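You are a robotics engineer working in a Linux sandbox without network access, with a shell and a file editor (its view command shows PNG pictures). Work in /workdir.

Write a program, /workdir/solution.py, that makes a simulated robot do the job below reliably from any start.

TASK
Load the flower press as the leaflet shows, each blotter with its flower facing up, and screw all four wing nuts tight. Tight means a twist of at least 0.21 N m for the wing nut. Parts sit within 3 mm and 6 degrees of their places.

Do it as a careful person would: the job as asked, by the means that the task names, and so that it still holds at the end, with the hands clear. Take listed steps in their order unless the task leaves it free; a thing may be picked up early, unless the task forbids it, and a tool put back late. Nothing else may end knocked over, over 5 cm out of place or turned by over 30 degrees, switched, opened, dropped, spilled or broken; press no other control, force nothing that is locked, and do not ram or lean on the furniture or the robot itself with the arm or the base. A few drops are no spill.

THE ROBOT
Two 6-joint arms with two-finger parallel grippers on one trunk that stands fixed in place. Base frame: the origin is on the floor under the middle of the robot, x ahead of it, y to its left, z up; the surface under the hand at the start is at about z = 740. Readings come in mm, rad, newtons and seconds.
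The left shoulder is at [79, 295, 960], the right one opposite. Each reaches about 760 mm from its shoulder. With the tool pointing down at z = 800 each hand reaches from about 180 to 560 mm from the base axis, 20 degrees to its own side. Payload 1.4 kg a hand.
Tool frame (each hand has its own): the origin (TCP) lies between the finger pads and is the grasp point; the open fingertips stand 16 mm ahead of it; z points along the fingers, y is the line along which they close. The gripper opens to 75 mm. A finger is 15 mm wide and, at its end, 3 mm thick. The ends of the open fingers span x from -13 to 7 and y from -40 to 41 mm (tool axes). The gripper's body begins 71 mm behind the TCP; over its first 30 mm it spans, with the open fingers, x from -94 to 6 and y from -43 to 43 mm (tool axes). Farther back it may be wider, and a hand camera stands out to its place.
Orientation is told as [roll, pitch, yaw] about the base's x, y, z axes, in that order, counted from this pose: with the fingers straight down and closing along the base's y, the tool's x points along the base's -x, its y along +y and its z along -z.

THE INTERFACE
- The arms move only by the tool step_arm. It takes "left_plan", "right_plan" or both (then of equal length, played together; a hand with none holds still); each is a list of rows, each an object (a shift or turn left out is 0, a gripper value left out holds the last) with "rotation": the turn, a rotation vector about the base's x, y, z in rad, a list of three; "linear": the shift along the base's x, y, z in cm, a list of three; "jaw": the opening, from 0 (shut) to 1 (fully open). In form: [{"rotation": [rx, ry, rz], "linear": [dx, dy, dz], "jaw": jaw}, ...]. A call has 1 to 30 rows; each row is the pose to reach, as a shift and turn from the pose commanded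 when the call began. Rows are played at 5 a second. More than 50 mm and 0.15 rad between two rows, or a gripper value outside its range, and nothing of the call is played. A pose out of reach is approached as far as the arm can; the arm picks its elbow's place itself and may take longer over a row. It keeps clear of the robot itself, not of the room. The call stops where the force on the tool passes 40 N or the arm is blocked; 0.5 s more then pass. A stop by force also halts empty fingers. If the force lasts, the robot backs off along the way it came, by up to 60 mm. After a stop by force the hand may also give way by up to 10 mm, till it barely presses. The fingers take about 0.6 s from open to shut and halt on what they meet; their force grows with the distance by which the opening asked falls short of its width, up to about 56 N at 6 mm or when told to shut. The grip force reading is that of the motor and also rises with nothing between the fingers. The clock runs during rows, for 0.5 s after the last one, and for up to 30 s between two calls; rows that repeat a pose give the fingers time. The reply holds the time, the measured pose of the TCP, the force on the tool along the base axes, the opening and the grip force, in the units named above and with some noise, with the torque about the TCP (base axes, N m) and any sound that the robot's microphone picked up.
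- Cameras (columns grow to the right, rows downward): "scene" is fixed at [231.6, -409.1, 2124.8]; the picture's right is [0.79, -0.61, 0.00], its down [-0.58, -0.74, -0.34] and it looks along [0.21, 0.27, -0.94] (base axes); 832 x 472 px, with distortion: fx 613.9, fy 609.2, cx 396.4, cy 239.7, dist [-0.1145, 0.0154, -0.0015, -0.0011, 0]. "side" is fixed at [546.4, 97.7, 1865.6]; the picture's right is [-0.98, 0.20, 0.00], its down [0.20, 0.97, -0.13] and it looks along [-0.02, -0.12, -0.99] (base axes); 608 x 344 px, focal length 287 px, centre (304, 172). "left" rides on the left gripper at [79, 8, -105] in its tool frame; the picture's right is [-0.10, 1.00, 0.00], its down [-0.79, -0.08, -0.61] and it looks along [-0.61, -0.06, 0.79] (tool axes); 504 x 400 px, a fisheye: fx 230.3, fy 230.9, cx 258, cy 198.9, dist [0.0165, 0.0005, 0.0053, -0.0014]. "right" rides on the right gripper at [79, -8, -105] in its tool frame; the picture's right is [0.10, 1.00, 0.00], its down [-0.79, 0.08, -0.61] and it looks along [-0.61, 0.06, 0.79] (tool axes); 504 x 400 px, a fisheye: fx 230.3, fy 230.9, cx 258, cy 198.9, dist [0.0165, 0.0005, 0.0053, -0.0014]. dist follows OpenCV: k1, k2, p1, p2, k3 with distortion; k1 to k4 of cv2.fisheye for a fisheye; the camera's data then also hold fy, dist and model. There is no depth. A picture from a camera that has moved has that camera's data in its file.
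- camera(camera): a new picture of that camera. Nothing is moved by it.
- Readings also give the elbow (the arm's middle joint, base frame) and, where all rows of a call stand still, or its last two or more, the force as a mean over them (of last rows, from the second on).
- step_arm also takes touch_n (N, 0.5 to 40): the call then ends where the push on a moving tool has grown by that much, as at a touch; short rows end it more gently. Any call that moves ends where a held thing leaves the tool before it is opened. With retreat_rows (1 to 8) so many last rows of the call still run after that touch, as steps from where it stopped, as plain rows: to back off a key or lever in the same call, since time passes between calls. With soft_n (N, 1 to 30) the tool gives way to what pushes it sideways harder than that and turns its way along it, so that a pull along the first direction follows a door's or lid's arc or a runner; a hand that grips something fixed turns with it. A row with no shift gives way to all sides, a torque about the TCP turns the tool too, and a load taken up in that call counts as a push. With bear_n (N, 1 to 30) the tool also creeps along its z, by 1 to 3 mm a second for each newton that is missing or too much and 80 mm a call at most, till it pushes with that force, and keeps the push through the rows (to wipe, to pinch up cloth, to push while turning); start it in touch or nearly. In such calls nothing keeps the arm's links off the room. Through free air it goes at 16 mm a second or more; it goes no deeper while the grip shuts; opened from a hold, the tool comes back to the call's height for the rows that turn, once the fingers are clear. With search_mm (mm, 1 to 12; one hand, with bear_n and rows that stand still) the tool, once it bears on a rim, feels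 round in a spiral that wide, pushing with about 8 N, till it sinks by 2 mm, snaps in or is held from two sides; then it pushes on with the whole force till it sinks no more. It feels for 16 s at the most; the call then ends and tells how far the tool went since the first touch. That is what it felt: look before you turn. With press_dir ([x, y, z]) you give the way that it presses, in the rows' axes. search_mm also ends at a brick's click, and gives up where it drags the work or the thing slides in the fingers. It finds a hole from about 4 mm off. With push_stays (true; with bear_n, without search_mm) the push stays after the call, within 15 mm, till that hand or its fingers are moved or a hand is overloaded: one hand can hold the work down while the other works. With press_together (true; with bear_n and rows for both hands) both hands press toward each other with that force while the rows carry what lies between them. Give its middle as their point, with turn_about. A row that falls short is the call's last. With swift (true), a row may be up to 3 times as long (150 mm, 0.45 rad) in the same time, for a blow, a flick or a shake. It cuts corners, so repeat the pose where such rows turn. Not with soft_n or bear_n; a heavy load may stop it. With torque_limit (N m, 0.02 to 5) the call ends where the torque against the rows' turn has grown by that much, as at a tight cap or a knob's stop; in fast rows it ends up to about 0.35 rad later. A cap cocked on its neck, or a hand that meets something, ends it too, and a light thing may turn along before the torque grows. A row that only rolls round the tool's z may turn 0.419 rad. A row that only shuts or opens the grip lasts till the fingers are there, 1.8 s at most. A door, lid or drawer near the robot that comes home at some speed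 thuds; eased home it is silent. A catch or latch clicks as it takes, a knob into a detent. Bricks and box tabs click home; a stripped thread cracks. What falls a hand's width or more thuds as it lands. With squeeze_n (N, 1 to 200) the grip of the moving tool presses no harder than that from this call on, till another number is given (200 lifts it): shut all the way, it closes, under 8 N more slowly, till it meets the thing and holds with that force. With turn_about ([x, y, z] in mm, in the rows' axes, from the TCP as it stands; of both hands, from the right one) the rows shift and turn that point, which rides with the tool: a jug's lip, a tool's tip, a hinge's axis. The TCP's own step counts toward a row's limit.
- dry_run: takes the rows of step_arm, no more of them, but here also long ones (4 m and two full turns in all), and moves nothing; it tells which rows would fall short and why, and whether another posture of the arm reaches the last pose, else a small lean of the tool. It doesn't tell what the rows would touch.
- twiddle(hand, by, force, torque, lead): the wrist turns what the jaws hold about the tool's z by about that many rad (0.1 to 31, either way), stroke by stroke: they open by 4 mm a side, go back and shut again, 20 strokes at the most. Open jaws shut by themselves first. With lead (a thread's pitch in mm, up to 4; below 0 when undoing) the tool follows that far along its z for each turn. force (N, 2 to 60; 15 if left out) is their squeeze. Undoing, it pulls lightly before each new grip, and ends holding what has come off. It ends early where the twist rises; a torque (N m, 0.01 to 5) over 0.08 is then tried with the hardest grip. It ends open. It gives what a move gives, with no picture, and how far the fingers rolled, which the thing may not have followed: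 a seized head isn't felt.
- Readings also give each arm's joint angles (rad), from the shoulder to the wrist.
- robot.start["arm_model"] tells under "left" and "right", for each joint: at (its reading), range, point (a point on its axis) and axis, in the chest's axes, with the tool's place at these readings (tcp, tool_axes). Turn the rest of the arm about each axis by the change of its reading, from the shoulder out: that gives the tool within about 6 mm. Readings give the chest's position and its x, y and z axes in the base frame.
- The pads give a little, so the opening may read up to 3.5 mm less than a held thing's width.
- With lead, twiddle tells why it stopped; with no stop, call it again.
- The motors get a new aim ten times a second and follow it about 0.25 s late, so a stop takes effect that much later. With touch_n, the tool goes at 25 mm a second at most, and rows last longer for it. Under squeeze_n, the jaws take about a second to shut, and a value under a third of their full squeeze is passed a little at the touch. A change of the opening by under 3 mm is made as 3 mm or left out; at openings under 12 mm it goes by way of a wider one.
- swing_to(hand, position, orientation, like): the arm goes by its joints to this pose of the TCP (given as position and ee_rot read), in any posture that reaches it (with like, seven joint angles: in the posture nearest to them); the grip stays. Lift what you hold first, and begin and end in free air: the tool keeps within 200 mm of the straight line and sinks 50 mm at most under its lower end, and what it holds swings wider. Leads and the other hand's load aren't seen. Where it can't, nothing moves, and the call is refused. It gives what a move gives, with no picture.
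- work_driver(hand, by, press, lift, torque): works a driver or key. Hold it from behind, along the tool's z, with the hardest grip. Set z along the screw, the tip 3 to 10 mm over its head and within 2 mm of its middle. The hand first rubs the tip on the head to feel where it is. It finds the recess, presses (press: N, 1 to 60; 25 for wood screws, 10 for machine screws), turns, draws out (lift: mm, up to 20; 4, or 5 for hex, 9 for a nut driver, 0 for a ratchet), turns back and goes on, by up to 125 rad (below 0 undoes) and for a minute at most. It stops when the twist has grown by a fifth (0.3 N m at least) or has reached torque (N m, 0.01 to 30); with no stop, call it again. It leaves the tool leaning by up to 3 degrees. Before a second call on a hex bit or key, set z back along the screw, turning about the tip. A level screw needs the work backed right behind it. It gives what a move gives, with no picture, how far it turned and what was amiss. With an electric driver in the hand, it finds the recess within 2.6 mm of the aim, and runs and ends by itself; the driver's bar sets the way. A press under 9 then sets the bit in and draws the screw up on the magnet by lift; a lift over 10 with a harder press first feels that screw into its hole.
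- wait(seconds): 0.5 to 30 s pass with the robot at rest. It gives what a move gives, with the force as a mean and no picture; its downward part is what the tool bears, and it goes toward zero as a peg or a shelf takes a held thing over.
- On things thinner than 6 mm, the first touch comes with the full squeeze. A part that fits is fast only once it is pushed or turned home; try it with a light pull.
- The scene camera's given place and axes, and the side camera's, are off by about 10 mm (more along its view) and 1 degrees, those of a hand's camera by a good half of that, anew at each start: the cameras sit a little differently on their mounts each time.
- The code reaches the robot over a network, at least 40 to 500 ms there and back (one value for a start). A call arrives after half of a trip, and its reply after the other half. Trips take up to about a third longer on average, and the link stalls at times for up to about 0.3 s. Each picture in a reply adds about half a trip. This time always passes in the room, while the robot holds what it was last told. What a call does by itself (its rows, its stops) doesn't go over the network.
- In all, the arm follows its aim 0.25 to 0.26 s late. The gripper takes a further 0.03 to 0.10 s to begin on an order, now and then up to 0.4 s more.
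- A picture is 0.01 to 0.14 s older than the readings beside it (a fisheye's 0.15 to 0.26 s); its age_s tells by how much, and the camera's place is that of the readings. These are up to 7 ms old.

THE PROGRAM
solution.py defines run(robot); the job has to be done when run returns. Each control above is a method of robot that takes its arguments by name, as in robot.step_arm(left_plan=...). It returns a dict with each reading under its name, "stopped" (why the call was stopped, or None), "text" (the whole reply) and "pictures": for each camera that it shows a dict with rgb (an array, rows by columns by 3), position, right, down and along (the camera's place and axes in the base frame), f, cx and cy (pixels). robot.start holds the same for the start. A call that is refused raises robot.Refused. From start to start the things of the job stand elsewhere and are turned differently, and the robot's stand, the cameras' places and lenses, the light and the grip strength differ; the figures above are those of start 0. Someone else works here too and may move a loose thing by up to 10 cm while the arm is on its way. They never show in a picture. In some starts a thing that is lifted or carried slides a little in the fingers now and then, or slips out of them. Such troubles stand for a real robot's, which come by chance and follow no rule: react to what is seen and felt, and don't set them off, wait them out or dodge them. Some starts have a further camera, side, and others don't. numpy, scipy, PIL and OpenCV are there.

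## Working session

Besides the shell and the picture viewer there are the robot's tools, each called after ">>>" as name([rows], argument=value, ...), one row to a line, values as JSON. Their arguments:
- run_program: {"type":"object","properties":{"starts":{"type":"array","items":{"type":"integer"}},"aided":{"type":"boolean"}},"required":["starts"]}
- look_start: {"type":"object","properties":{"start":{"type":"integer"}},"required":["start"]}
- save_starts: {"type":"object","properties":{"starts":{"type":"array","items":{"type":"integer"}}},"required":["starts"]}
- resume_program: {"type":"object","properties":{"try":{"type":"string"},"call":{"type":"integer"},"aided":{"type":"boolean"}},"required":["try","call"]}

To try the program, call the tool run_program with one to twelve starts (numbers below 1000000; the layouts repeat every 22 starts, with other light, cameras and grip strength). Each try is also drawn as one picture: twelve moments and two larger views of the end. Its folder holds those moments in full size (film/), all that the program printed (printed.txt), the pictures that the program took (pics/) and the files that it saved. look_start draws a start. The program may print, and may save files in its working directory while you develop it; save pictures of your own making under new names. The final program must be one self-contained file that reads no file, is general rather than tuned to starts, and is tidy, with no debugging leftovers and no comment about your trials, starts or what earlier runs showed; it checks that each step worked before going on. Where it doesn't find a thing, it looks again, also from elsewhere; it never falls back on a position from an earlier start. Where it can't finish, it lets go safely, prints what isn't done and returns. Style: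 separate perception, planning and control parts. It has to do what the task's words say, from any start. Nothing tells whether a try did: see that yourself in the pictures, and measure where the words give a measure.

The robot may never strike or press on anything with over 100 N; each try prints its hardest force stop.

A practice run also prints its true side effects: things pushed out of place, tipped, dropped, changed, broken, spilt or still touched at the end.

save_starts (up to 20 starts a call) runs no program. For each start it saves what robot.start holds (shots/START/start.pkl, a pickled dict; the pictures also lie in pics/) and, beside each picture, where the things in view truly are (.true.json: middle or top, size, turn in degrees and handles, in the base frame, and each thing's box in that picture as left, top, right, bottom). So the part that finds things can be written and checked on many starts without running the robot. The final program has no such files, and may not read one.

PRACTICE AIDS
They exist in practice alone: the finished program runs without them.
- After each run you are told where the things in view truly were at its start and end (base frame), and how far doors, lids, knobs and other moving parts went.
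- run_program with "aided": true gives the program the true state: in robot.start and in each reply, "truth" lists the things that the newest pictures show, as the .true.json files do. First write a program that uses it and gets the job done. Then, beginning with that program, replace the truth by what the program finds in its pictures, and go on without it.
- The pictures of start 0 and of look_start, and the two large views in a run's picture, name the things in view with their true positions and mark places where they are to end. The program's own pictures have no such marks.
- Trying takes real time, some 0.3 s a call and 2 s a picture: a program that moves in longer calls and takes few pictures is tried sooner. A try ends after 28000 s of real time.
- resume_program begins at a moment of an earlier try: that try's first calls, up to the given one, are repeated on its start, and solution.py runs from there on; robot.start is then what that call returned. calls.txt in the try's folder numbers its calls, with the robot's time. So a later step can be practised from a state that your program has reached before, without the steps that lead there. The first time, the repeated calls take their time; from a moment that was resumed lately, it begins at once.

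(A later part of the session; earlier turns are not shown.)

>>> run_program(starts=[154,155,156,157,158,163,167,168,169,170,174,175], aided=true)

```text
start 154: the program ran to its end; ended at 2192 s after 1176 calls; force stops 0; side effects: none; picture: runs/044_start154/film.png
truly, at the start (base frame, mm): press base middle [537.0, 3.0, 774.0], turned -89.0 degrees; felt pad middle [538.0, 443.0, 756.0], turned -90.0 degrees; pink flower blotter middle [538.0, -331.0, 755.0], turned -90.0 degrees; felt pad middle [538.0, 377.0, 756.0], turned -90.0 degrees; yellow flower blotter middle [538.0, -265.0, 755.0], turned -90.0 degrees; press board middle [538.0, 179.0, 759.0], turned -90.0 degrees; felt pad middle [538.0, 311.0, 756.0], turned -90.0 degrees; blue flower blotter middle [538.0, -463.0, 755.0], turned -90.0 degrees; felt pad middle [538.0, 245.0, 756.0], turned -90.0 degrees; purple flower blotter middle [538.0, -397.0, 755.0], turned -90.0 degrees; press board middle [538.0, -199.0, 759.0], turned -90.0 degrees; brass washer middle [518.0, 124.0, 754.0], turned -90.0 degrees; brass washer middle [558.0, 124.0, 754.0], turned -90.0 degrees; brass washer middle [518.0, -144.0, 754.0], turned -90.0 degrees; brass washer middle [558.0, -144.0, 754.0], turned -90.0 degrees; wing nut middle [478.0, 124.0, 753.0], turned -90.0 degrees
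truly, at the end (base frame, mm): press base middle [521.0, 1.0, 774.0], turned -89.0 degrees; felt pad middle [521.0, -42.0, 775.0], turned -89.0 degrees; pink flower blotter middle [520.0, 44.0, 770.0], turned -89.0 degrees; felt pad middle [520.0, 46.0, 775.0], turned -89.0 degrees; yellow flower blotter middle [520.0, 45.0, 780.0], turned -89.0 degrees; press board middle [519.0, 47.0, 788.0], turned -89.0 degrees; felt pad middle [521.0, -42.0, 765.0], turned -89.0 degrees; blue flower blotter middle [521.0, -42.0, 770.0], turned -89.0 degrees; felt pad middle [520.0, 45.0, 765.0], turned -89.0 degrees; purple flower blotter middle [522.0, -43.0, 780.0], turned -89.0 degrees; press board middle [521.0, -44.0, 788.0], turned -89.0 degrees; brass washer middle [578.0, 47.0, 795.0], turned -90.0 degrees; brass washer middle [462.0, 45.0, 795.0], turned -152.0 degrees; wing nut middle [578.0, 47.0, 803.0], turned -129.0 degrees; wing nut middle [462.0, 44.0, 803.0], turned 155.0 degrees; wing nut middle [464.0, -44.0, 803.0], turned 58.0 degrees
While trying to put the near right nut on: the fingers didn't get hold of the nut.
The press is loaded and all four wing nuts are tight.
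calls 1176 clock 2191 real 5185

start 155: the program ran to its end; ended at 2544 s after 1224 calls; force stops 0; side effects: none; picture: runs/044_start155/film.png
truly, at the start (base frame, mm): press base middle [545.0, -73.0, 774.0], turned -90.0 degrees; felt pad middle [488.0, 393.0, 756.0], turned -90.0 degrees; pink flower blotter middle [493.0, -382.0, 755.0], turned -90.0 degrees; felt pad middle [488.0, 327.0, 756.0], turned -90.0 degrees; yellow flower blotter middle [492.0, -316.0, 755.0], turned -90.0 degrees; press board middle [488.0, 129.0, 759.0], turned -90.0 degrees; felt pad middle [488.0, 261.0, 756.0], turned -90.0 degrees; blue flower blotter middle [494.0, -514.0, 755.0], turned -90.0 degrees; felt pad middle [488.0, 195.0, 756.0], turned -90.0 degrees; purple flower blotter middle [493.0, -448.0, 755.0], turned -90.0 degrees; press board middle [492.0, -250.0, 759.0], turned -90.0 degrees; brass washer middle [468.0, 74.0, 754.0], turned -90.0 degrees; brass washer middle [508.0, 74.0, 754.0], turned -90.0 degrees; brass washer middle [472.0, -195.0, 754.0], turned -90.0 degrees; brass washer middle [512.0, -195.0, 754.0], turned -90.0 degrees; wing nut middle [428.0, 74.0, 753.0], turned -90.0 degrees
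truly, at the end (base frame, mm): press base middle [531.0, -66.0, 774.0], turned -90.0 degrees; felt pad middle [532.0, -110.0, 775.0], turned -90.0 degrees; pink flower blotter middle [531.0, -21.0, 770.0], turned -90.0 degrees; felt pad middle [532.0, -21.0, 775.0], turned -90.0 degrees; yellow flower blotter middle [532.0, -22.0, 780.0], turned -90.0 degrees; press board middle [532.0, -20.0, 788.0], turned -90.0 degrees; felt pad middle [531.0, -110.0, 765.0], turned -90.0 degrees; blue flower blotter middle [531.0, -110.0, 770.0], turned -90.0 degrees; felt pad middle [531.0, -22.0, 765.0], turned -90.0 degrees; purple flower blotter middle [531.0, -110.0, 780.0], turned -91.0 degrees; press board middle [532.0, -111.0, 788.0], turned -90.0 degrees; brass washer middle [473.0, -21.0, 795.0], turned -150.0 degrees; brass washer middle [589.0, -111.0, 795.0], turned -92.0 degrees; wing nut middle [589.0, -22.0, 803.0], turned -90.0 degrees; wing nut middle [473.0, -22.0, 803.0], turned 160.0 degrees; wing nut middle [473.0, -110.0, 803.0], turned 49.0 degrees
While trying to tighten the near left nut: the pads don't lie on the nut's hub.
The press is loaded and all four wing nuts are tight.
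calls 1224 clock 2544 real 6142

start 156: the program ran to its end; ended at 2187 s after 1216 calls; force stops 0; side effects: none; picture: runs/044_start156/film.png
truly, at the start (base frame, mm): press base middle [537.0, -55.0, 774.0], turned -93.0 degrees; felt pad middle [538.0, 393.0, 756.0], turned -90.0 degrees; pink flower blotter middle [543.0, -381.0, 755.0], turned -84.0 degrees; felt pad middle [538.0, 327.0, 756.0], turned -90.0 degrees; yellow flower blotter middle [536.0, -316.0, 755.0], turned -84.0 degrees; press board middle [538.0, 129.0, 759.0], turned -90.0 degrees; felt pad middle [538.0, 261.0, 756.0], turned -90.0 degrees; blue flower blotter middle [558.0, -513.0, 755.0], turned -84.0 degrees; felt pad middle [538.0, 195.0, 756.0], turned -90.0 degrees; purple flower blotter middle [551.0, -447.0, 755.0], turned -84.0 degrees; press board middle [528.0, -250.0, 759.0], turned -84.0 degrees; brass washer middle [518.0, 74.0, 754.0], turned -90.0 degrees; brass washer middle [558.0, 74.0, 754.0], turned -90.0 degrees; brass washer middle [502.0, -198.0, 754.0], turned -84.0 degrees; brass washer middle [542.0, -193.0, 754.0], turned -84.0 degrees; wing nut middle [478.0, 74.0, 753.0], turned -90.0 degrees
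truly, at the end (base frame, mm): press base middle [520.0, -52.0, 774.0], turned -91.0 degrees; felt pad middle [518.0, -96.0, 775.0], turned -91.0 degrees; pink flower blotter middle [521.0, -8.0, 770.0], turned -91.0 degrees; felt pad middle [520.0, -8.0, 775.0], turned -91.0 degrees; yellow flower blotter middle [521.0, -8.0, 780.0], turned -91.0 degrees; press board middle [520.0, -6.0, 788.0], turned -91.0 degrees; felt pad middle [519.0, -96.0, 765.0], turned -91.0 degrees; blue flower blotter middle [519.0, -95.0, 770.0], turned -91.0 degrees; felt pad middle [521.0, -8.0, 765.0], turned -91.0 degrees; purple flower blotter middle [518.0, -96.0, 780.0], turned -91.0 degrees; press board middle [519.0, -97.0, 788.0], turned -91.0 degrees; brass washer middle [578.0, -8.0, 794.0], turned -94.0 degrees; brass washer middle [463.0, -6.0, 794.0], turned -151.0 degrees; brass washer middle [577.0, -97.0, 795.0], turned -87.0 degrees; brass washer middle [461.0, -95.0, 795.0], turned -20.0 degrees; wing nut middle [578.0, -8.0, 803.0], turned -135.0 degrees
While trying to put the far right nut on: the nut isn't where it was seen.
The press is loaded and all four wing nuts are tight.
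calls 1216 clock 2187 real 4846

start 157: the program ran to its end; ended at 2630 s after 1217 calls; force stops 0; side effects: none; picture: runs/044_start157/film.png
truly, at the start (base frame, mm): press base middle [542.0, 46.0, 774.0], turned -88.0 degrees; felt pad middle [488.0, 493.0, 756.0], turned -90.0 degrees; pink flower blotter middle [513.0, -282.0, 755.0], turned -95.0 degrees; felt pad middle [488.0, 427.0, 756.0], turned -90.0 degrees; yellow flower blotter middle [519.0, -216.0, 755.0], turned -95.0 degrees; press board middle [579.0, 234.0, 754.0], turned 92.0 degrees; felt pad middle [488.0, 361.0, 756.0], turned -90.0 degrees; blue flower blotter middle [500.0, -413.0, 755.0], turned -95.0 degrees; felt pad middle [488.0, 295.0, 756.0], turned -90.0 degrees; purple flower blotter middle [506.0, -348.0, 755.0], turned -95.0 degrees; press board middle [525.0, -150.0, 759.0], turned -95.0 degrees; brass washer middle [468.0, 174.0, 754.0], turned -90.0 degrees; brass washer middle [508.0, 174.0, 754.0], turned -90.0 degrees; brass washer middle [510.0, -94.0, 754.0], turned -95.0 degrees; brass washer middle [550.0, -98.0, 754.0], turned -95.0 degrees; wing nut middle [428.0, 174.0, 753.0], turned -90.0 degrees
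truly, at the end (base frame, mm): press base middle [525.0, 36.0, 774.0], turned -92.0 degrees; felt pad middle [524.0, -8.0, 775.0], turned -92.0 degrees; pink flower blotter middle [525.0, 79.0, 770.0], turned -91.0 degrees; felt pad middle [527.0, 79.0, 775.0], turned -91.0 degrees; yellow flower blotter middle [527.0, 79.0, 780.0], turned -91.0 degrees; press board middle [524.0, -10.0, 788.0], turned 89.0 degrees; felt pad middle [525.0, -9.0, 765.0], turned -91.0 degrees; blue flower blotter middle [523.0, -8.0, 770.0], turned -91.0 degrees; felt pad middle [527.0, 79.0, 765.0], turned -92.0 degrees; purple flower blotter middle [523.0, -8.0, 780.0], turned -92.0 degrees; press board middle [527.0, 81.0, 788.0], turned -92.0 degrees; brass washer middle [468.0, 82.0, 795.0], turned -79.0 degrees; brass washer middle [466.0, -7.0, 795.0], turned -41.0 degrees; wing nut middle [584.0, 78.0, 803.0], turned -134.0 degrees; wing nut middle [582.0, -10.0, 803.0], turned -133.0 degrees; wing nut middle [468.0, 81.0, 803.0], turned -136.0 degrees
The press is loaded and all four wing nuts are tight.
calls 1217 clock 2629 real 6084

start 158: the program ran to its end; ended at 2452 s after 1225 calls; force stops 0; side effects: none; picture: runs/044_start158/film.png
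truly, at the start (base frame, mm): press base middle [537.0, -7.0, 774.0], turned -82.0 degrees; felt pad middle [488.0, 444.0, 756.0], turned -90.0 degrees; pink flower blotter middle [488.0, -331.0, 755.0], turned -90.0 degrees; felt pad middle [488.0, 378.0, 756.0], turned -90.0 degrees; yellow flower blotter middle [488.0, -265.0, 755.0], turned -90.0 degrees; press board middle [488.0, 180.0, 759.0], turned -90.0 degrees; felt pad middle [488.0, 312.0, 756.0], turned -90.0 degrees; blue flower blotter middle [488.0, -463.0, 755.0], turned -90.0 degrees; felt pad middle [488.0, 246.0, 756.0], turned -90.0 degrees; purple flower blotter middle [488.0, -397.0, 755.0], turned -90.0 degrees; press board middle [488.0, -199.0, 759.0], turned -90.0 degrees; brass washer middle [468.0, 125.0, 754.0], turned -90.0 degrees; brass washer middle [508.0, 125.0, 754.0], turned -90.0 degrees; brass washer middle [468.0, -144.0, 754.0], turned -90.0 degrees; brass washer middle [508.0, -144.0, 754.0], turned -90.0 degrees; wing nut middle [540.0, 113.0, 751.0], turned 127.0 degrees
truly, at the end (base frame, mm): press base middle [517.0, -8.0, 774.0], turned -85.0 degrees; felt pad middle [522.0, -51.0, 775.0], turned -85.0 degrees; pink flower blotter middle [513.0, 36.0, 770.0], turned -85.0 degrees; felt pad middle [513.0, 36.0, 775.0], turned -85.0 degrees; yellow flower blotter middle [514.0, 37.0, 780.0], turned -85.0 degrees; press board middle [512.0, 37.0, 788.0], turned -85.0 degrees; felt pad middle [522.0, -51.0, 765.0], turned -85.0 degrees; blue flower blotter middle [522.0, -51.0, 770.0], turned -85.0 degrees; felt pad middle [514.0, 36.0, 765.0], turned -85.0 degrees; purple flower blotter middle [522.0, -52.0, 780.0], turned -84.0 degrees; press board middle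 [522.0, -53.0, 788.0], turned -84.0 degrees; brass washer middle [571.0, 42.0, 795.0], turned -88.0 degrees; brass washer middle [455.0, 31.0, 794.0], turned -85.0 degrees; brass washer middle [579.0, -46.0, 795.0], turned -87.0 degrees; brass washer middle [464.0, -57.0, 795.0], turned -127.0 degrees; wing nut middle [579.0, -46.0, 803.0], turned 117.0 degrees
The press is loaded and all four wing nuts are tight.
calls 1225 clock 2451 real 5464

start 163: the program ran to its end; ended at 1549 s after 866 calls; force stops 0; side effects: none; picture: runs/044_start163/film.png
truly, at the start (base frame, mm): press base middle [537.0, -66.0, 774.0], turned -88.0 degrees; felt pad middle [538.0, 393.0, 756.0], turned -90.0 degrees; pink flower blotter middle [546.0, -380.0, 755.0], turned -88.0 degrees; felt pad middle [538.0, 327.0, 756.0], turned -90.0 degrees; yellow flower blotter middle [544.0, -314.0, 755.0], turned -88.0 degrees; press board middle [538.0, 129.0, 759.0], turned -90.0 degrees; felt pad middle [538.0, 261.0, 756.0], turned -90.0 degrees; blue flower blotter middle [550.0, -512.0, 755.0], turned -88.0 degrees; felt pad middle [538.0, 195.0, 756.0], turned -90.0 degrees; purple flower blotter middle [548.0, -446.0, 755.0], turned -88.0 degrees; press board middle [543.0, -248.0, 759.0], turned -88.0 degrees; brass washer middle [518.0, 74.0, 754.0], turned -90.0 degrees; brass washer middle [558.0, 74.0, 754.0], turned -90.0 degrees; brass washer middle [521.0, -194.0, 754.0], turned -88.0 degrees; brass washer middle [561.0, -193.0, 754.0], turned -88.0 degrees; wing nut middle [478.0, 74.0, 753.0], turned -90.0 degrees
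truly, at the end (base frame, mm): press base middle [325.0, -13.0, 774.0], turned -94.0 degrees; felt pad middle [322.0, -57.0, 775.0], turned -95.0 degrees; pink flower blotter middle [328.0, 31.0, 770.0], turned -95.0 degrees; felt pad middle [328.0, 32.0, 775.0], turned -95.0 degrees; yellow flower blotter middle [329.0, 32.0, 780.0], turned -94.0 degrees; press board middle [327.0, 31.0, 788.0], turned -94.0 degrees; felt pad middle [322.0, -56.0, 765.0], turned -95.0 degrees; blue flower blotter middle [322.0, -56.0, 770.0], turned -95.0 degrees; felt pad middle [329.0, 31.0, 765.0], turned -95.0 degrees; purple flower blotter middle [322.0, -57.0, 780.0], turned -95.0 degrees; press board middle [322.0, -57.0, 788.0], turned -95.0 degrees; brass washer middle [385.0, 27.0, 795.0], turned -93.0 degrees; brass washer middle [270.0, 36.0, 795.0], turned 176.0 degrees; brass washer middle [379.0, -61.0, 795.0], turned -94.0 degrees; brass washer middle [264.0, -52.0, 795.0], turned -32.0 degrees; wing nut middle [386.0, 27.0, 803.0], turned -93.0 degrees
While trying to put the near right nut on: the fingers didn't get hold of the nut.
While trying to put the near right nut on: there is no way to take the nut.
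While trying to put the near right nut on: there is no way to take the nut.
While trying to put the near right nut on: there is no way to take the nut.
While trying to put the near right nut on: there is no way to take the nut.
While trying to put the near right nut on: there is no way to take the nut.
While trying to put the near right nut on: there is no way to take the nut.
While trying to put the near right nut on: there is no way to take the nut.
While trying to put the near right nut on: there is no way to take the nut.
While trying to put the near right nut on: there is no way to take the nut.
While trying to put the near right nut on: there is no way to take the nut.
While trying to put the near right nut on: there is no way to take the nut.
While trying to put the near right nut on: there is no way to take the nut.
While trying to put the near right nut on: there is no way to take the nut.
While trying to put the near right nut on: there is no way to take the nut.
While trying to put the near right nut on: there is no way to take the nut.
While trying to put the near right nut on: there is no way to take the nut.
While trying to put the near right nut on: there is no way to take the nut.
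While trying to put the near right nut on: there is no way to take the nut.
While trying to put the near right nut on: there is no way to take the nut.
While trying to put the near right nut on: there is no way to take the nut.
While trying to put the near right nut on: there is no way to take the nut.
While trying to put the near right nut on: there is no way to take the nut.
While trying to put the near right nut on: there is no way to take the nut.
Not done: put the near right nut on.
calls 866 clock 1549 real 3035

start 167: the program ran to its end; ended at 2244 s after 868 calls; force stops 1, the hardest at 40 N; side effects: none; picture: runs/044_start167/film.png
truly, at the start (base frame, mm): press base middle [556.0, 80.0, 774.0], turned -90.0 degrees; felt pad middle [538.0, 543.0, 756.0], turned -90.0 degrees; pink flower blotter middle [538.0, -232.0, 755.0], turned -90.0 degrees; felt pad middle [538.0, 477.0, 756.0], turned -90.0 degrees; yellow flower blotter middle [538.0, -166.0, 755.0], turned -90.0 degrees; press board middle [538.0, 279.0, 759.0], turned -90.0 degrees; felt pad middle [538.0, 411.0, 756.0], turned -90.0 degrees; blue flower blotter middle [538.0, -363.0, 755.0], turned -90.0 degrees; felt pad middle [538.0, 345.0, 756.0], turned -90.0 degrees; purple flower blotter middle [538.0, -298.0, 755.0], turned -90.0 degrees; press board middle [541.0, -54.0, 759.0], turned -83.0 degrees; brass washer middle [518.0, 224.0, 754.0], turned -90.0 degrees; brass washer middle [558.0, 224.0, 754.0], turned -90.0 degrees; wing nut middle [478.0, 224.0, 753.0], turned -90.0 degrees; wing nut middle [598.0, 224.0, 753.0], turned -90.0 degrees; wing nut middle [435.0, -23.0, 746.0], turned 68.0 degrees
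truly, at the end (base frame, mm): press base middle [345.0, 0.0, 774.0], turned -90.0 degrees; felt pad middle [345.0, 44.0, 781.0], turned -90.0 degrees; pink flower blotter middle [346.0, 44.0, 770.0], turned -90.0 degrees; felt pad middle [346.0, 45.0, 775.0], turned -90.0 degrees; yellow flower blotter middle [538.0, -166.0, 755.0], turned -90.0 degrees; press board middle [538.0, 280.0, 759.0], turned -90.0 degrees; felt pad middle [345.0, -44.0, 765.0], turned -90.0 degrees; blue flower blotter middle [346.0, -45.0, 770.0], turned -90.0 degrees; felt pad middle [345.0, 43.0, 765.0], turned -90.0 degrees; purple flower blotter middle [538.0, -297.0, 755.0], turned -90.0 degrees; press board middle [541.0, -54.0, 759.0], turned -83.0 degrees; brass washer middle [518.0, 225.0, 754.0], turned -90.0 degrees; brass washer middle [558.0, 225.0, 754.0], turned -90.0 degrees; wing nut middle [478.0, 225.0, 753.0], turned -90.0 degrees; wing nut middle [598.0, 225.0, 753.0], turned -90.0 degrees; wing nut middle [334.0, -138.0, 746.0], turned 15.0 degrees
While trying to put the left felt on: the left hand stopped in row 30 (left hand): the held thing left the tool.
While trying to put the left felt on: the left hand stopped in row 8 (left hand): the force on the tool passed its limit at 40 N (the readings are from after the stop).
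While trying to put the right felt on: there is no way to take the felt.
While trying to put the right felt on: there is no way to take the felt.
While trying to put the right felt on: there is no way to take the felt.
While trying to put the right felt on: there is no way to take the felt.
While trying to put the right felt on: there is no way to take the felt.
While trying to put the right felt on: there is no way to take the felt.
While trying to put the right felt on: there is no way to take the felt.
While trying to put the right felt on: no felt is to be seen.
While trying to put the right felt on: there is no way to take the felt.
While trying to put the right felt on: there is no way to take the felt.
While trying to put the right felt on: there is no way to take the felt.
Not done: put the right felt on.
calls 868 clock 2243 real 2454

start 168: the program ran to its end; ended at 2010 s after 1084 calls; force stops 0; side effects: none; picture: runs/044_start168/film.png
truly, at the start (base frame, mm): press base middle [517.0, -59.0, 774.0], turned -98.0 degrees; felt pad middle [538.0, 393.0, 756.0], turned -90.0 degrees; pink flower blotter middle [519.0, -381.0, 755.0], turned -88.0 degrees; felt pad middle [538.0, 327.0, 756.0], turned -90.0 degrees; yellow flower blotter middle [517.0, -315.0, 755.0], turned -88.0 degrees; press board middle [538.0, 129.0, 759.0], turned -90.0 degrees; felt pad middle [538.0, 261.0, 756.0], turned -90.0 degrees; blue flower blotter middle [522.0, -513.0, 755.0], turned -88.0 degrees; felt pad middle [538.0, 195.0, 756.0], turned -90.0 degrees; purple flower blotter middle [520.0, -447.0, 755.0], turned -88.0 degrees; press board middle [468.0, -259.0, 758.0], turned -96.0 degrees; brass washer middle [518.0, 74.0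, 754.0], turned -90.0 degrees; brass washer middle [558.0, 74.0, 754.0], turned -90.0 degrees; brass washer middle [493.0, -194.0, 754.0], turned -88.0 degrees; brass washer middle [533.0, -193.0, 754.0], turned -88.0 degrees; wing nut middle [478.0, 74.0, 753.0], turned -90.0 degrees
truly, at the end (base frame, mm): press base middle [505.0, -57.0, 774.0], turned -96.0 degrees; felt pad middle [500.0, -101.0, 775.0], turned -96.0 degrees; pink flower blotter middle [511.0, -13.0, 770.0], turned -96.0 degrees; felt pad middle [510.0, -13.0, 775.0], turned -96.0 degrees; yellow flower blotter middle [510.0, -14.0, 780.0], turned -96.0 degrees; press board middle [510.0, -13.0, 788.0], turned -96.0 degrees; felt pad middle [501.0, -101.0, 765.0], turned -96.0 degrees; blue flower blotter middle [502.0, -101.0, 770.0], turned -96.0 degrees; felt pad middle [510.0, -13.0, 765.0], turned -96.0 degrees; purple flower blotter middle [501.0, -101.0, 780.0], turned -96.0 degrees; press board middle [500.0, -103.0, 788.0], turned -96.0 degrees; brass washer middle [568.0, -19.0, 795.0], turned -99.0 degrees; brass washer middle [452.0, -7.0, 795.0], turned -156.0 degrees; brass washer middle [558.0, -107.0, 795.0], turned -94.0 degrees; brass washer middle [443.0, -95.0, 795.0], turned -96.0 degrees; wing nut middle [568.0, -20.0, 803.0], turned -142.0 degrees
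The press is loaded and all four wing nuts are tight.
calls 1084 clock 2009 real 4678

start 169: the program ran to its end; ended at 2410 s after 1289 calls; force stops 0; side effects: none; picture: runs/044_start169/film.png
truly, at the start (base frame, mm): press base middle [510.0, -10.0, 774.0], turned -89.0 degrees; felt pad middle [488.0, 443.0, 756.0], turned -90.0 degrees; pink flower blotter middle [487.0, -327.0, 755.0], turned -87.0 degrees; felt pad middle [488.0, 377.0, 756.0], turned -90.0 degrees; yellow flower blotter middle [484.0, -261.0, 755.0], turned -87.0 degrees; press board middle [488.0, 179.0, 759.0], turned -90.0 degrees; felt pad middle [488.0, 311.0, 756.0], turned -90.0 degrees; blue flower blotter middle [493.0, -459.0, 755.0], turned -87.0 degrees; felt pad middle [488.0, 245.0, 756.0], turned -90.0 degrees; purple flower blotter middle [490.0, -393.0, 755.0], turned -87.0 degrees; press board middle [480.0, -195.0, 759.0], turned -87.0 degrees; brass washer middle [468.0, 124.0, 754.0], turned -90.0 degrees; brass washer middle [508.0, 124.0, 754.0], turned -90.0 degrees; brass washer middle [458.0, -141.0, 754.0], turned -87.0 degrees; brass washer middle [498.0, -139.0, 754.0], turned -87.0 degrees; wing nut middle [552.0, 107.0, 751.0], turned -9.0 degrees
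truly, at the end (base frame, mm): press base middle [489.0, -5.0, 774.0], turned -91.0 degrees; felt pad middle [489.0, -50.0, 775.0], turned -91.0 degrees; pink flower blotter middle [490.0, 40.0, 770.0], turned -91.0 degrees; felt pad middle [488.0, 40.0, 775.0], turned -91.0 degrees; yellow flower blotter middle [490.0, 39.0, 780.0], turned -91.0 degrees; press board middle [488.0, 40.0, 788.0], turned -91.0 degrees; felt pad middle [487.0, -49.0, 765.0], turned -91.0 degrees; blue flower blotter middle [489.0, -50.0, 770.0], turned -91.0 degrees; felt pad middle [489.0, 39.0, 765.0], turned -91.0 degrees; purple flower blotter middle [487.0, -48.0, 780.0], turned -91.0 degrees; press board middle [488.0, -51.0, 788.0], turned -91.0 degrees; brass washer middle [547.0, 39.0, 795.0], turned -93.0 degrees; brass washer middle [431.0, 40.0, 794.0], turned -91.0 degrees; brass washer middle [546.0, -51.0, 795.0], turned -106.0 degrees; brass washer middle [430.0, -49.0, 795.0], turned -87.0 degrees; wing nut middle [430.0, -48.0, 803.0], turned 49.0 degrees
The press is loaded and all four wing nuts are tight.
calls 1289 clock 2410 real 5259

start 170: the program ran to its end; ended at 2115 s after 1108 calls; force stops 0; side effects: none; picture: runs/044_start170/film.png
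truly, at the start (base frame, mm): press base middle [532.0, -8.0, 774.0], turned -90.0 degrees; felt pad middle [538.0, 443.0, 756.0], turned -90.0 degrees; pink flower blotter middle [522.0, -323.0, 755.0], turned -88.0 degrees; felt pad middle [538.0, 377.0, 756.0], turned -90.0 degrees; yellow flower blotter middle [519.0, -257.0, 755.0], turned -88.0 degrees; press board middle [538.0, 179.0, 759.0], turned -90.0 degrees; felt pad middle [538.0, 311.0, 756.0], turned -90.0 degrees; blue flower blotter middle [526.0, -455.0, 755.0], turned -88.0 degrees; felt pad middle [538.0, 245.0, 756.0], turned -90.0 degrees; purple flower blotter middle [524.0, -389.0, 755.0], turned -88.0 degrees; press board middle [517.0, -191.0, 759.0], turned -88.0 degrees; brass washer middle [518.0, 124.0, 754.0], turned -90.0 degrees; brass washer middle [558.0, 124.0, 754.0], turned -90.0 degrees; brass washer middle [495.0, -137.0, 754.0], turned -88.0 degrees; brass washer middle [535.0, -135.0, 754.0], turned -88.0 degrees; wing nut middle [478.0, 124.0, 753.0], turned -90.0 degrees
truly, at the end (base frame, mm): press base middle [515.0, -1.0, 774.0], turned -87.0 degrees; felt pad middle [516.0, -45.0, 775.0], turned -88.0 degrees; pink flower blotter middle [514.0, 44.0, 770.0], turned -88.0 degrees; felt pad middle [513.0, 44.0, 775.0], turned -87.0 degrees; yellow flower blotter middle [514.0, 44.0, 780.0], turned -88.0 degrees; press board middle [514.0, 45.0, 788.0], turned -87.0 degrees; felt pad middle [516.0, -45.0, 765.0], turned -87.0 degrees; blue flower blotter middle [517.0, -44.0, 770.0], turned -87.0 degrees; felt pad middle [513.0, 43.0, 765.0], turned -88.0 degrees; purple flower blotter middle [517.0, -44.0, 780.0], turned -87.0 degrees; press board middle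 [517.0, -46.0, 788.0], turned -87.0 degrees; brass washer middle [459.0, -48.0, 795.0], turned -164.0 degrees; brass washer middle [455.0, 41.0, 795.0], turned -85.0 degrees; brass washer middle [575.0, -42.0, 795.0], turned -87.0 degrees; wing nut middle [571.0, 46.0, 803.0], turned -133.0 degrees; wing nut middle [459.0, -47.0, 803.0], turned -129.0 degrees
The press is loaded and all four wing nuts are tight.
calls 1108 clock 2114 real 4941

start 174: the program ran to its end; ended at 1767 s after 1062 calls; force stops 0; side effects: none; picture: runs/044_start174/film.png
truly, at the start (base frame, mm): press base middle [497.0, 139.0, 774.0], turned -88.0 degrees; felt pad middle [488.0, 593.0, 756.0], turned -90.0 degrees; pink flower blotter middle [477.0, -178.0, 755.0], turned -90.0 degrees; felt pad middle [488.0, 527.0, 756.0], turned -90.0 degrees; yellow flower blotter middle [477.0, -112.0, 755.0], turned -90.0 degrees; press board middle [488.0, 329.0, 759.0], turned -90.0 degrees; felt pad middle [488.0, 461.0, 756.0], turned -90.0 degrees; blue flower blotter middle [476.0, -310.0, 755.0], turned -90.0 degrees; felt pad middle [488.0, 395.0, 756.0], turned -90.0 degrees; purple flower blotter middle [476.0, -244.0, 755.0], turned -90.0 degrees; press board middle [478.0, -46.0, 759.0], turned -90.0 degrees; brass washer middle [468.0, 274.0, 754.0], turned -90.0 degrees; brass washer middle [508.0, 274.0, 754.0], turned -90.0 degrees; brass washer middle [458.0, 9.0, 754.0], turned -90.0 degrees; brass washer middle [498.0, 9.0, 754.0], turned -90.0 degrees; wing nut middle [428.0, 274.0, 753.0], turned -90.0 degrees
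truly, at the end (base frame, mm): press base middle [485.0, 136.0, 774.0], turned -89.0 degrees; felt pad middle [485.0, 90.0, 775.0], turned -89.0 degrees; pink flower blotter middle [485.0, 180.0, 770.0], turned -89.0 degrees; felt pad middle [485.0, 180.0, 775.0], turned -90.0 degrees; yellow flower blotter middle [484.0, 181.0, 780.0], turned -89.0 degrees; press board middle [485.0, 180.0, 788.0], turned -89.0 degrees; felt pad middle [486.0, 91.0, 765.0], turned -89.0 degrees; blue flower blotter middle [486.0, 91.0, 770.0], turned -89.0 degrees; felt pad middle [485.0, 179.0, 765.0], turned -90.0 degrees; purple flower blotter middle [486.0, 91.0, 780.0], turned -89.0 degrees; press board middle [486.0, 91.0, 788.0], turned -89.0 degrees; brass washer middle [542.0, 181.0, 795.0], turned -91.0 degrees; brass washer middle [427.0, 180.0, 795.0], turned -89.0 degrees; brass washer middle [543.0, 92.0, 795.0], turned -92.0 degrees; brass washer middle [427.0, 90.0, 795.0], turned -46.0 degrees; wing nut middle [542.0, 180.0, 803.0], turned -126.0 degrees
The press is loaded and all four wing nuts are tight.
calls 1062 clock 1767 real 4283

start 175: the program ran to its end; ended at 2608 s after 1191 calls; force stops 0; side effects: none; picture: runs/044_start175/film.png
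truly, at the start (base frame, mm): press base middle [544.0, 142.0, 774.0], turned -98.0 degrees; felt pad middle [538.0, 593.0, 756.0], turned -90.0 degrees; pink flower blotter middle [538.0, -181.0, 755.0], turned -90.0 degrees; felt pad middle [538.0, 527.0, 756.0], turned -90.0 degrees; yellow flower blotter middle [538.0, -115.0, 755.0], turned -90.0 degrees; press board middle [538.0, 329.0, 759.0], turned -90.0 degrees; felt pad middle [538.0, 461.0, 756.0], turned -90.0 degrees; blue flower blotter middle [538.0, -313.0, 755.0], turned -90.0 degrees; felt pad middle [538.0, 395.0, 756.0], turned -90.0 degrees; purple flower blotter middle [538.0, -247.0, 755.0], turned -90.0 degrees; press board middle [538.0, -49.0, 759.0], turned -90.0 degrees; brass washer middle [558.0, 274.0, 754.0], turned -90.0 degrees; brass washer middle [518.0, 6.0, 754.0], turned -90.0 degrees; brass washer middle [558.0, 6.0, 754.0], turned -90.0 degrees; wing nut middle [478.0, 274.0, 753.0], turned -90.0 degrees; wing nut middle [598.0, 274.0, 753.0], turned -90.0 degrees
truly, at the end (base frame, mm): press base middle [518.0, 135.0, 774.0], turned -96.0 degrees; felt pad middle [513.0, 91.0, 775.0], turned -96.0 degrees; pink flower blotter middle [523.0, 178.0, 770.0], turned -96.0 degrees; felt pad middle [523.0, 178.0, 775.0], turned -96.0 degrees; yellow flower blotter middle [523.0, 178.0, 780.0], turned -96.0 degrees; press board middle [513.0, 90.0, 788.0], turned -96.0 degrees; felt pad middle [513.0, 91.0, 765.0], turned -96.0 degrees; blue flower blotter middle [513.0, 91.0, 770.0], turned -96.0 degrees; felt pad middle [523.0, 179.0, 765.0], turned -96.0 degrees; purple flower blotter middle [513.0, 91.0, 780.0], turned -96.0 degrees; press board middle [523.0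, 180.0, 788.0], turned -96.0 degrees; brass washer middle [456.0, 97.0, 795.0], turned -66.0 degrees; brass washer middle [581.0, 173.0, 795.0], turned -98.0 degrees; brass washer middle [466.0, 185.0, 795.0], turned -139.0 degrees; wing nut middle [465.0, 185.0, 803.0], turned -138.0 degrees; wing nut middle [456.0, 97.0, 803.0], turned -126.0 degrees
While trying to put the left felt on: the nut isn't where it should be.
The press is loaded and all four wing nuts are tight.
calls 1191 clock 2608 real 6239
```

```bash
cd /workdir; cat tr.py ss.py zoom.py off.py | head -120; grep -E "STEP|PICK|PUT|PUSH|INSPECT|SETBACK" runs/044_start167/trace.txt | cut -c1-200 | head -50
```

```text
# tr.py run a b [filter]: compact trace
import sys,glob,re
f=glob.glob('/workdir/runs/'+sys.argv[1]+'*')[0]+'/trace.txt'; a,b=int(sys.argv[2]),int(sys.argv[3]); flt=sys.argv[4] if len(sys.argv)>4 else None
for l in open(f):
    m=re.match(r'#(\d+) ',l)
    if not m or not a<=int(m[1])<=b or (flt and not re.search(flt,l)): continue
    l=re.sub(r'\S*>(\w+>\w+)',r'\1',l); l=re.sub(r' +',' ',l); l=re.sub(r' [\d.]+s$','',l.rstrip()); l=re.sub(r'; the commanded pose.*','',l); l=re.sub(r'-0\.0\b','0',l); l=l.replace('.0,',',').replace('.0]',']')
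    print(l[1:210])
# contact sheet of snapshots: ss.py run n1 n2 ... | a-b
import sys,glob,cv2,numpy as np,os
run=glob.glob('/workdir/runs/'+sys.argv[1]+'*')[0]; have=sorted(int(os.path.basename(f)[:4]) for f in glob.glob(run+'/s/*.jpg')); ns=[]
for a in sys.argv[2:]:
    if '-' in a: lo,hi=map(int,a.split('-')); ns+=[n for n in have if lo<=n<=hi]
    else: ns.append(int(a))
ims=[cv2.imread(run+'/s/%04d.jpg'%n) for n in ns]; k=2 if len(ims)<=4 else 3 if len(ims)<=9 else 4
while len(ims)%k: ims.append(ims[0]*0)
im=np.vstack([np.hstack(ims[i:i+k]) for i in range(0,len(ims),k)]); s=min(1,1600/im.shape[1])
cv2.imwrite('/workdir/v/a.png',cv2.resize(im,None,fx=s,fy=s,interpolation=cv2.INTER_AREA)); print(ns)
# zoom.py run x,y,z n1 n2 ...  : crops round a point, with the brass estimate (as before the next look) drawn
from off import *
def crop(view,point,half=26,size=330,bodies=(),txt=''):
    c=view.project(np.array(point,float)); r=half*view.focal[0]/np.linalg.norm(view.eye-point); s=size/(2*r)
    M=np.array([[s,0,size/2-s*c[0]],[0,s,size/2-s*c[1]]]); im=cv2.warpAffine(np.clip(view.rgb*1.25,0,255).astype(np.uint8)[...,::-1].copy(),M,(size,size),flags=cv2.INTER_CUBIC)
    for kind,pose,col in bodies:
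        for part in BRASS_PARTS[kind]:
            p=view.project(apply(pose,part))*s+M[:,2]; cv2.polylines(im,[cv2.convexHull(np.round(p*8).astype(np.int32))],True,col,1,cv2.LINE_AA,3)
    cv2.putText(im,txt,(4,14),0,0.45,(255,255,255),1); return im
def after(r,n):
    sc,fd,arm,view=before(r,n); fd.observe(view,arm); view.pose=arm.pose@arm.mount; return sc,fd,arm,view
if __name__=='__main__':
    r=sys.argv[1]; P=np.array(eval(sys.argv[2]),float); ims=[]
    for n in map(int,sys.argv[3:]):
        sc,fd,arm,view=after(r,n); ims.append(crop(view,P,bodies=[(b.kind,b.pose,(0,255,0)) for b in sc.known(*BRASS)],txt='%d d%.0f'%(n,np.linalg.norm(view.eye-P))))
    sheet(ims,min(len(ims),4))
"""offline: rebuild scene/finder as they stood before a look"""
import glob,json,os,sys,time
from dev import *
def rundir(r): return glob.glob('/workdir/runs/'+r+'*')[0]
def looks(r): return sorted(int(os.path.basename(f)[1:5]) for f in glob.glob(rundir(r)+'/c/l*.pkl'))
def cams(r): return [int(l.split()[0]) for l in open(rundir(r)+'/calls.txt') if 'camera' in l]
def picture(r,n):
    d=rundir(r); fs=sorted((f for f in glob.glob(d+'/pics/*.png') if not os.path.basename(f).startswith('000')),key=lambda f:int(os.path.basename(f).split('_')[0]))
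    f=fs[cams(r).index(n)]; p=json.load(open(f[:-4]+'.json')); p['rgb']=cv2.imread(f)[...,::-1]; return p,os.path.basename(f).split('_')[1][:-4]
START=pickle.load(open('/workdir/shots/8/start.pkl','rb'))
def before(r,n):
    sc=Scene(START); tri,ms=pickle.load(open(rundir(r)+'/c/l%04d.pkl'%n,'rb'))[:2]
    C=np.zeros(sc.covariance.shape); C[np.triu_indices(len(C))]=tri; sc.covariance=C+np.triu(C,1).T
    for m,d in zip(sc.members,ms):
        for k,v in d.items(): setattr(m,k,(None if v is None else sc.members[v]) if k=='carrier' else v)
    for m in sc.inventory: m.boxes,m.edges=shape_of(m.kind)
    fd=Finder(sc); fd.linked=True; p,h=picture(r,n); arm=sc.arms[h]
    return sc,fd,arm,sc.view_from(arm,p)
def truth(r,n):
    for l in open(rundir(r)+'/truth.jsonl'):
        k,T=json.loads(l)
        if k==n: return [dict(name=a,centre=np.array(b),yaw=c,tilt=d) for a,b,c,d in T]
def sup(sc): return ' '.join('%s%.2f'%(b.kind[:2],b.support) for b in sc.known() if b.seen>10)
#36 STEP put the left felt on t=62 real=74 cpu=10
#42 INSPECT nut [435.3,-21.3,746.5] lean91 roll2 sup0.90
#42 PICK nut [435,-21,747] lean91 R pitch0.01 along0 lift0.0 firm0.99 slack13 width8.0 ahead0 head1.22 HUB 
#58 PUT nut [336.9,-134.7,747.6] lean123 roll-4 pitch-0.06 yaw0.26 tilt0.55 low741.2 tips746.6
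#66 INSPECT nut [335.0,-135.9,745.4] lean123 roll1 sup0.96
#89 PICK felt [534,352,756] lean0 L pitch0.06 along0 lift0.0 firm1.00 slack13 width46.0 ahead0 head0.01  
#114 STEP put the right felt on t=220 real=280 cpu=29
#114 PICK felt [535,418,756] lean0 L pitch0.06 along0 lift0.0 firm1.00 slack13 width46.0 ahead0 head0.01  
#139 STEP put the pink blotter on t=262 real=334 cpu=32
#140 PICK pink [540,-228,755] lean0 R pitch0.12 along0 lift0.0 firm1.00 slack13 width46.0 ahead0 head0.01  
#171 STEP put the blue blotter on t=315 real=416 cpu=36
#171 PICK blue [542,-359,755] lean0 R pitch0.12 along0 lift0.3 firm1.00 slack13 width46.0 ahead0 head0.01  gr
#198 STEP put the left felt on t=365 real=505 cpu=48
#199 PICK felt [534,484,756] lean0 L pitch0.18 along0 lift0.0 firm1.00 slack13 width46.0 ahead0 head0.01  
#212 SETBACK the left hand stopped in row 30 (left hand): the held thing left the tool _persist>_load>_put_on>thread>travel>move
#262 PICK felt [532,550,756] lean0 L pitch0.30 along0 lift1.2 firm1.00 slack13 width46.0 ahead0 head0.01  gr
#289 SETBACK the left hand stopped in row 8 (left hand): the force on the tool passed its limit at 40 N (the readings are from after the stop) _persist>_load>_put_on>thread>_let_slide
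#294 PUT felt [334.0,209.9,746.1] lean0 roll0 pitch0.29 yaw-0.00 tilt0.00 low742.8 tips740.0
#299 PICK felt [334,217,743] lean0 L pitch0.00 along14 lift3.5 firm1.00 slack13 width46.0 ahead0 head-0.00  gr
#325 STEP put the right felt on t=660 real=860 cpu=87
#325 SETBACK there is no way to take the felt _persist>_load>_set_aside
#347 SETBACK there is no way to take the felt _persist>_load>_set_aside
#357 SETBACK there is no way to take the felt _persist>_load>_set_aside
#390 SETBACK there is no way to take the felt _persist>_load>_set_aside
#408 SETBACK there is no way to take the felt _persist>_load>_set_aside
#418 SETBACK there is no way to take the felt _persist>_load>_set_aside
#428 SETBACK there is no way to take the felt _persist>_load>_set_aside
#686 SETBACK no felt is to be seen _persist>_load>find
#698 SETBACK there is no way to take the felt _persist>_load>_set_aside
#786 SETBACK there is no way to take the felt _persist>_load>_set_aside
#866 SETBACK there is no way to take the felt _persist>_load>_set_aside
```

```bash
cd /workdir; grep -E "STEP|PICK|PUT|PUSH|INSPECT|SETBACK" runs/044_start163/trace.txt | cut -c1-200 | sed -n '/near right nut/,$p' | head -20
```

```text
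#757 STEP put the near right nut on t=1328 real=2799 cpu=105
#764 INSPECT nut [645.0,75.8,746.6] lean89 roll-0 sup0.83
#764 PICK nut [645,76,747] lean89 L pitch0.63 along0 lift4.0 firm1.00 slack7 width30.0 ahead0 head-0.26  gr
#780 INSPECT nut [664.9,70.0,748.2] lean2 roll-2 sup0.63
#780 SETBACK the fingers didn't get hold of the nut _persist>_load>_set_aside>pick
#783 PUSH nut [665,70,748] [-18,-44,0] [740, 740, 740, 740, 740, 740, 740]
#797 INSPECT nut [663.1,29.8,748.4] lean1 roll0 sup0.71
#797 SETBACK there is no way to take the nut _persist>_load>_set_aside
#802 SETBACK there is no way to take the nut _persist>_load>_set_aside
#804 SETBACK there is no way to take the nut _persist>_load>_set_aside
#806 SETBACK there is no way to take the nut _persist>_load>_set_aside
#808 SETBACK there is no way to take the nut _persist>_load>_set_aside
#810 SETBACK there is no way to take the nut _persist>_load>_set_aside
#812 SETBACK there is no way to take the nut _persist>_load>_set_aside
#814 SETBACK there is no way to take the nut _persist>_load>_set_aside
#816 SETBACK there is no way to take the nut _persist>_load>_set_aside
#818 SETBACK there is no way to take the nut _persist>_load>_set_aside
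#820 SETBACK there is no way to take the nut _persist>_load>_set_aside
#822 SETBACK there is no way to take the nut _persist>_load>_set_aside
#824 SETBACK there is no way to take the nut _persist>_load>_set_aside
```

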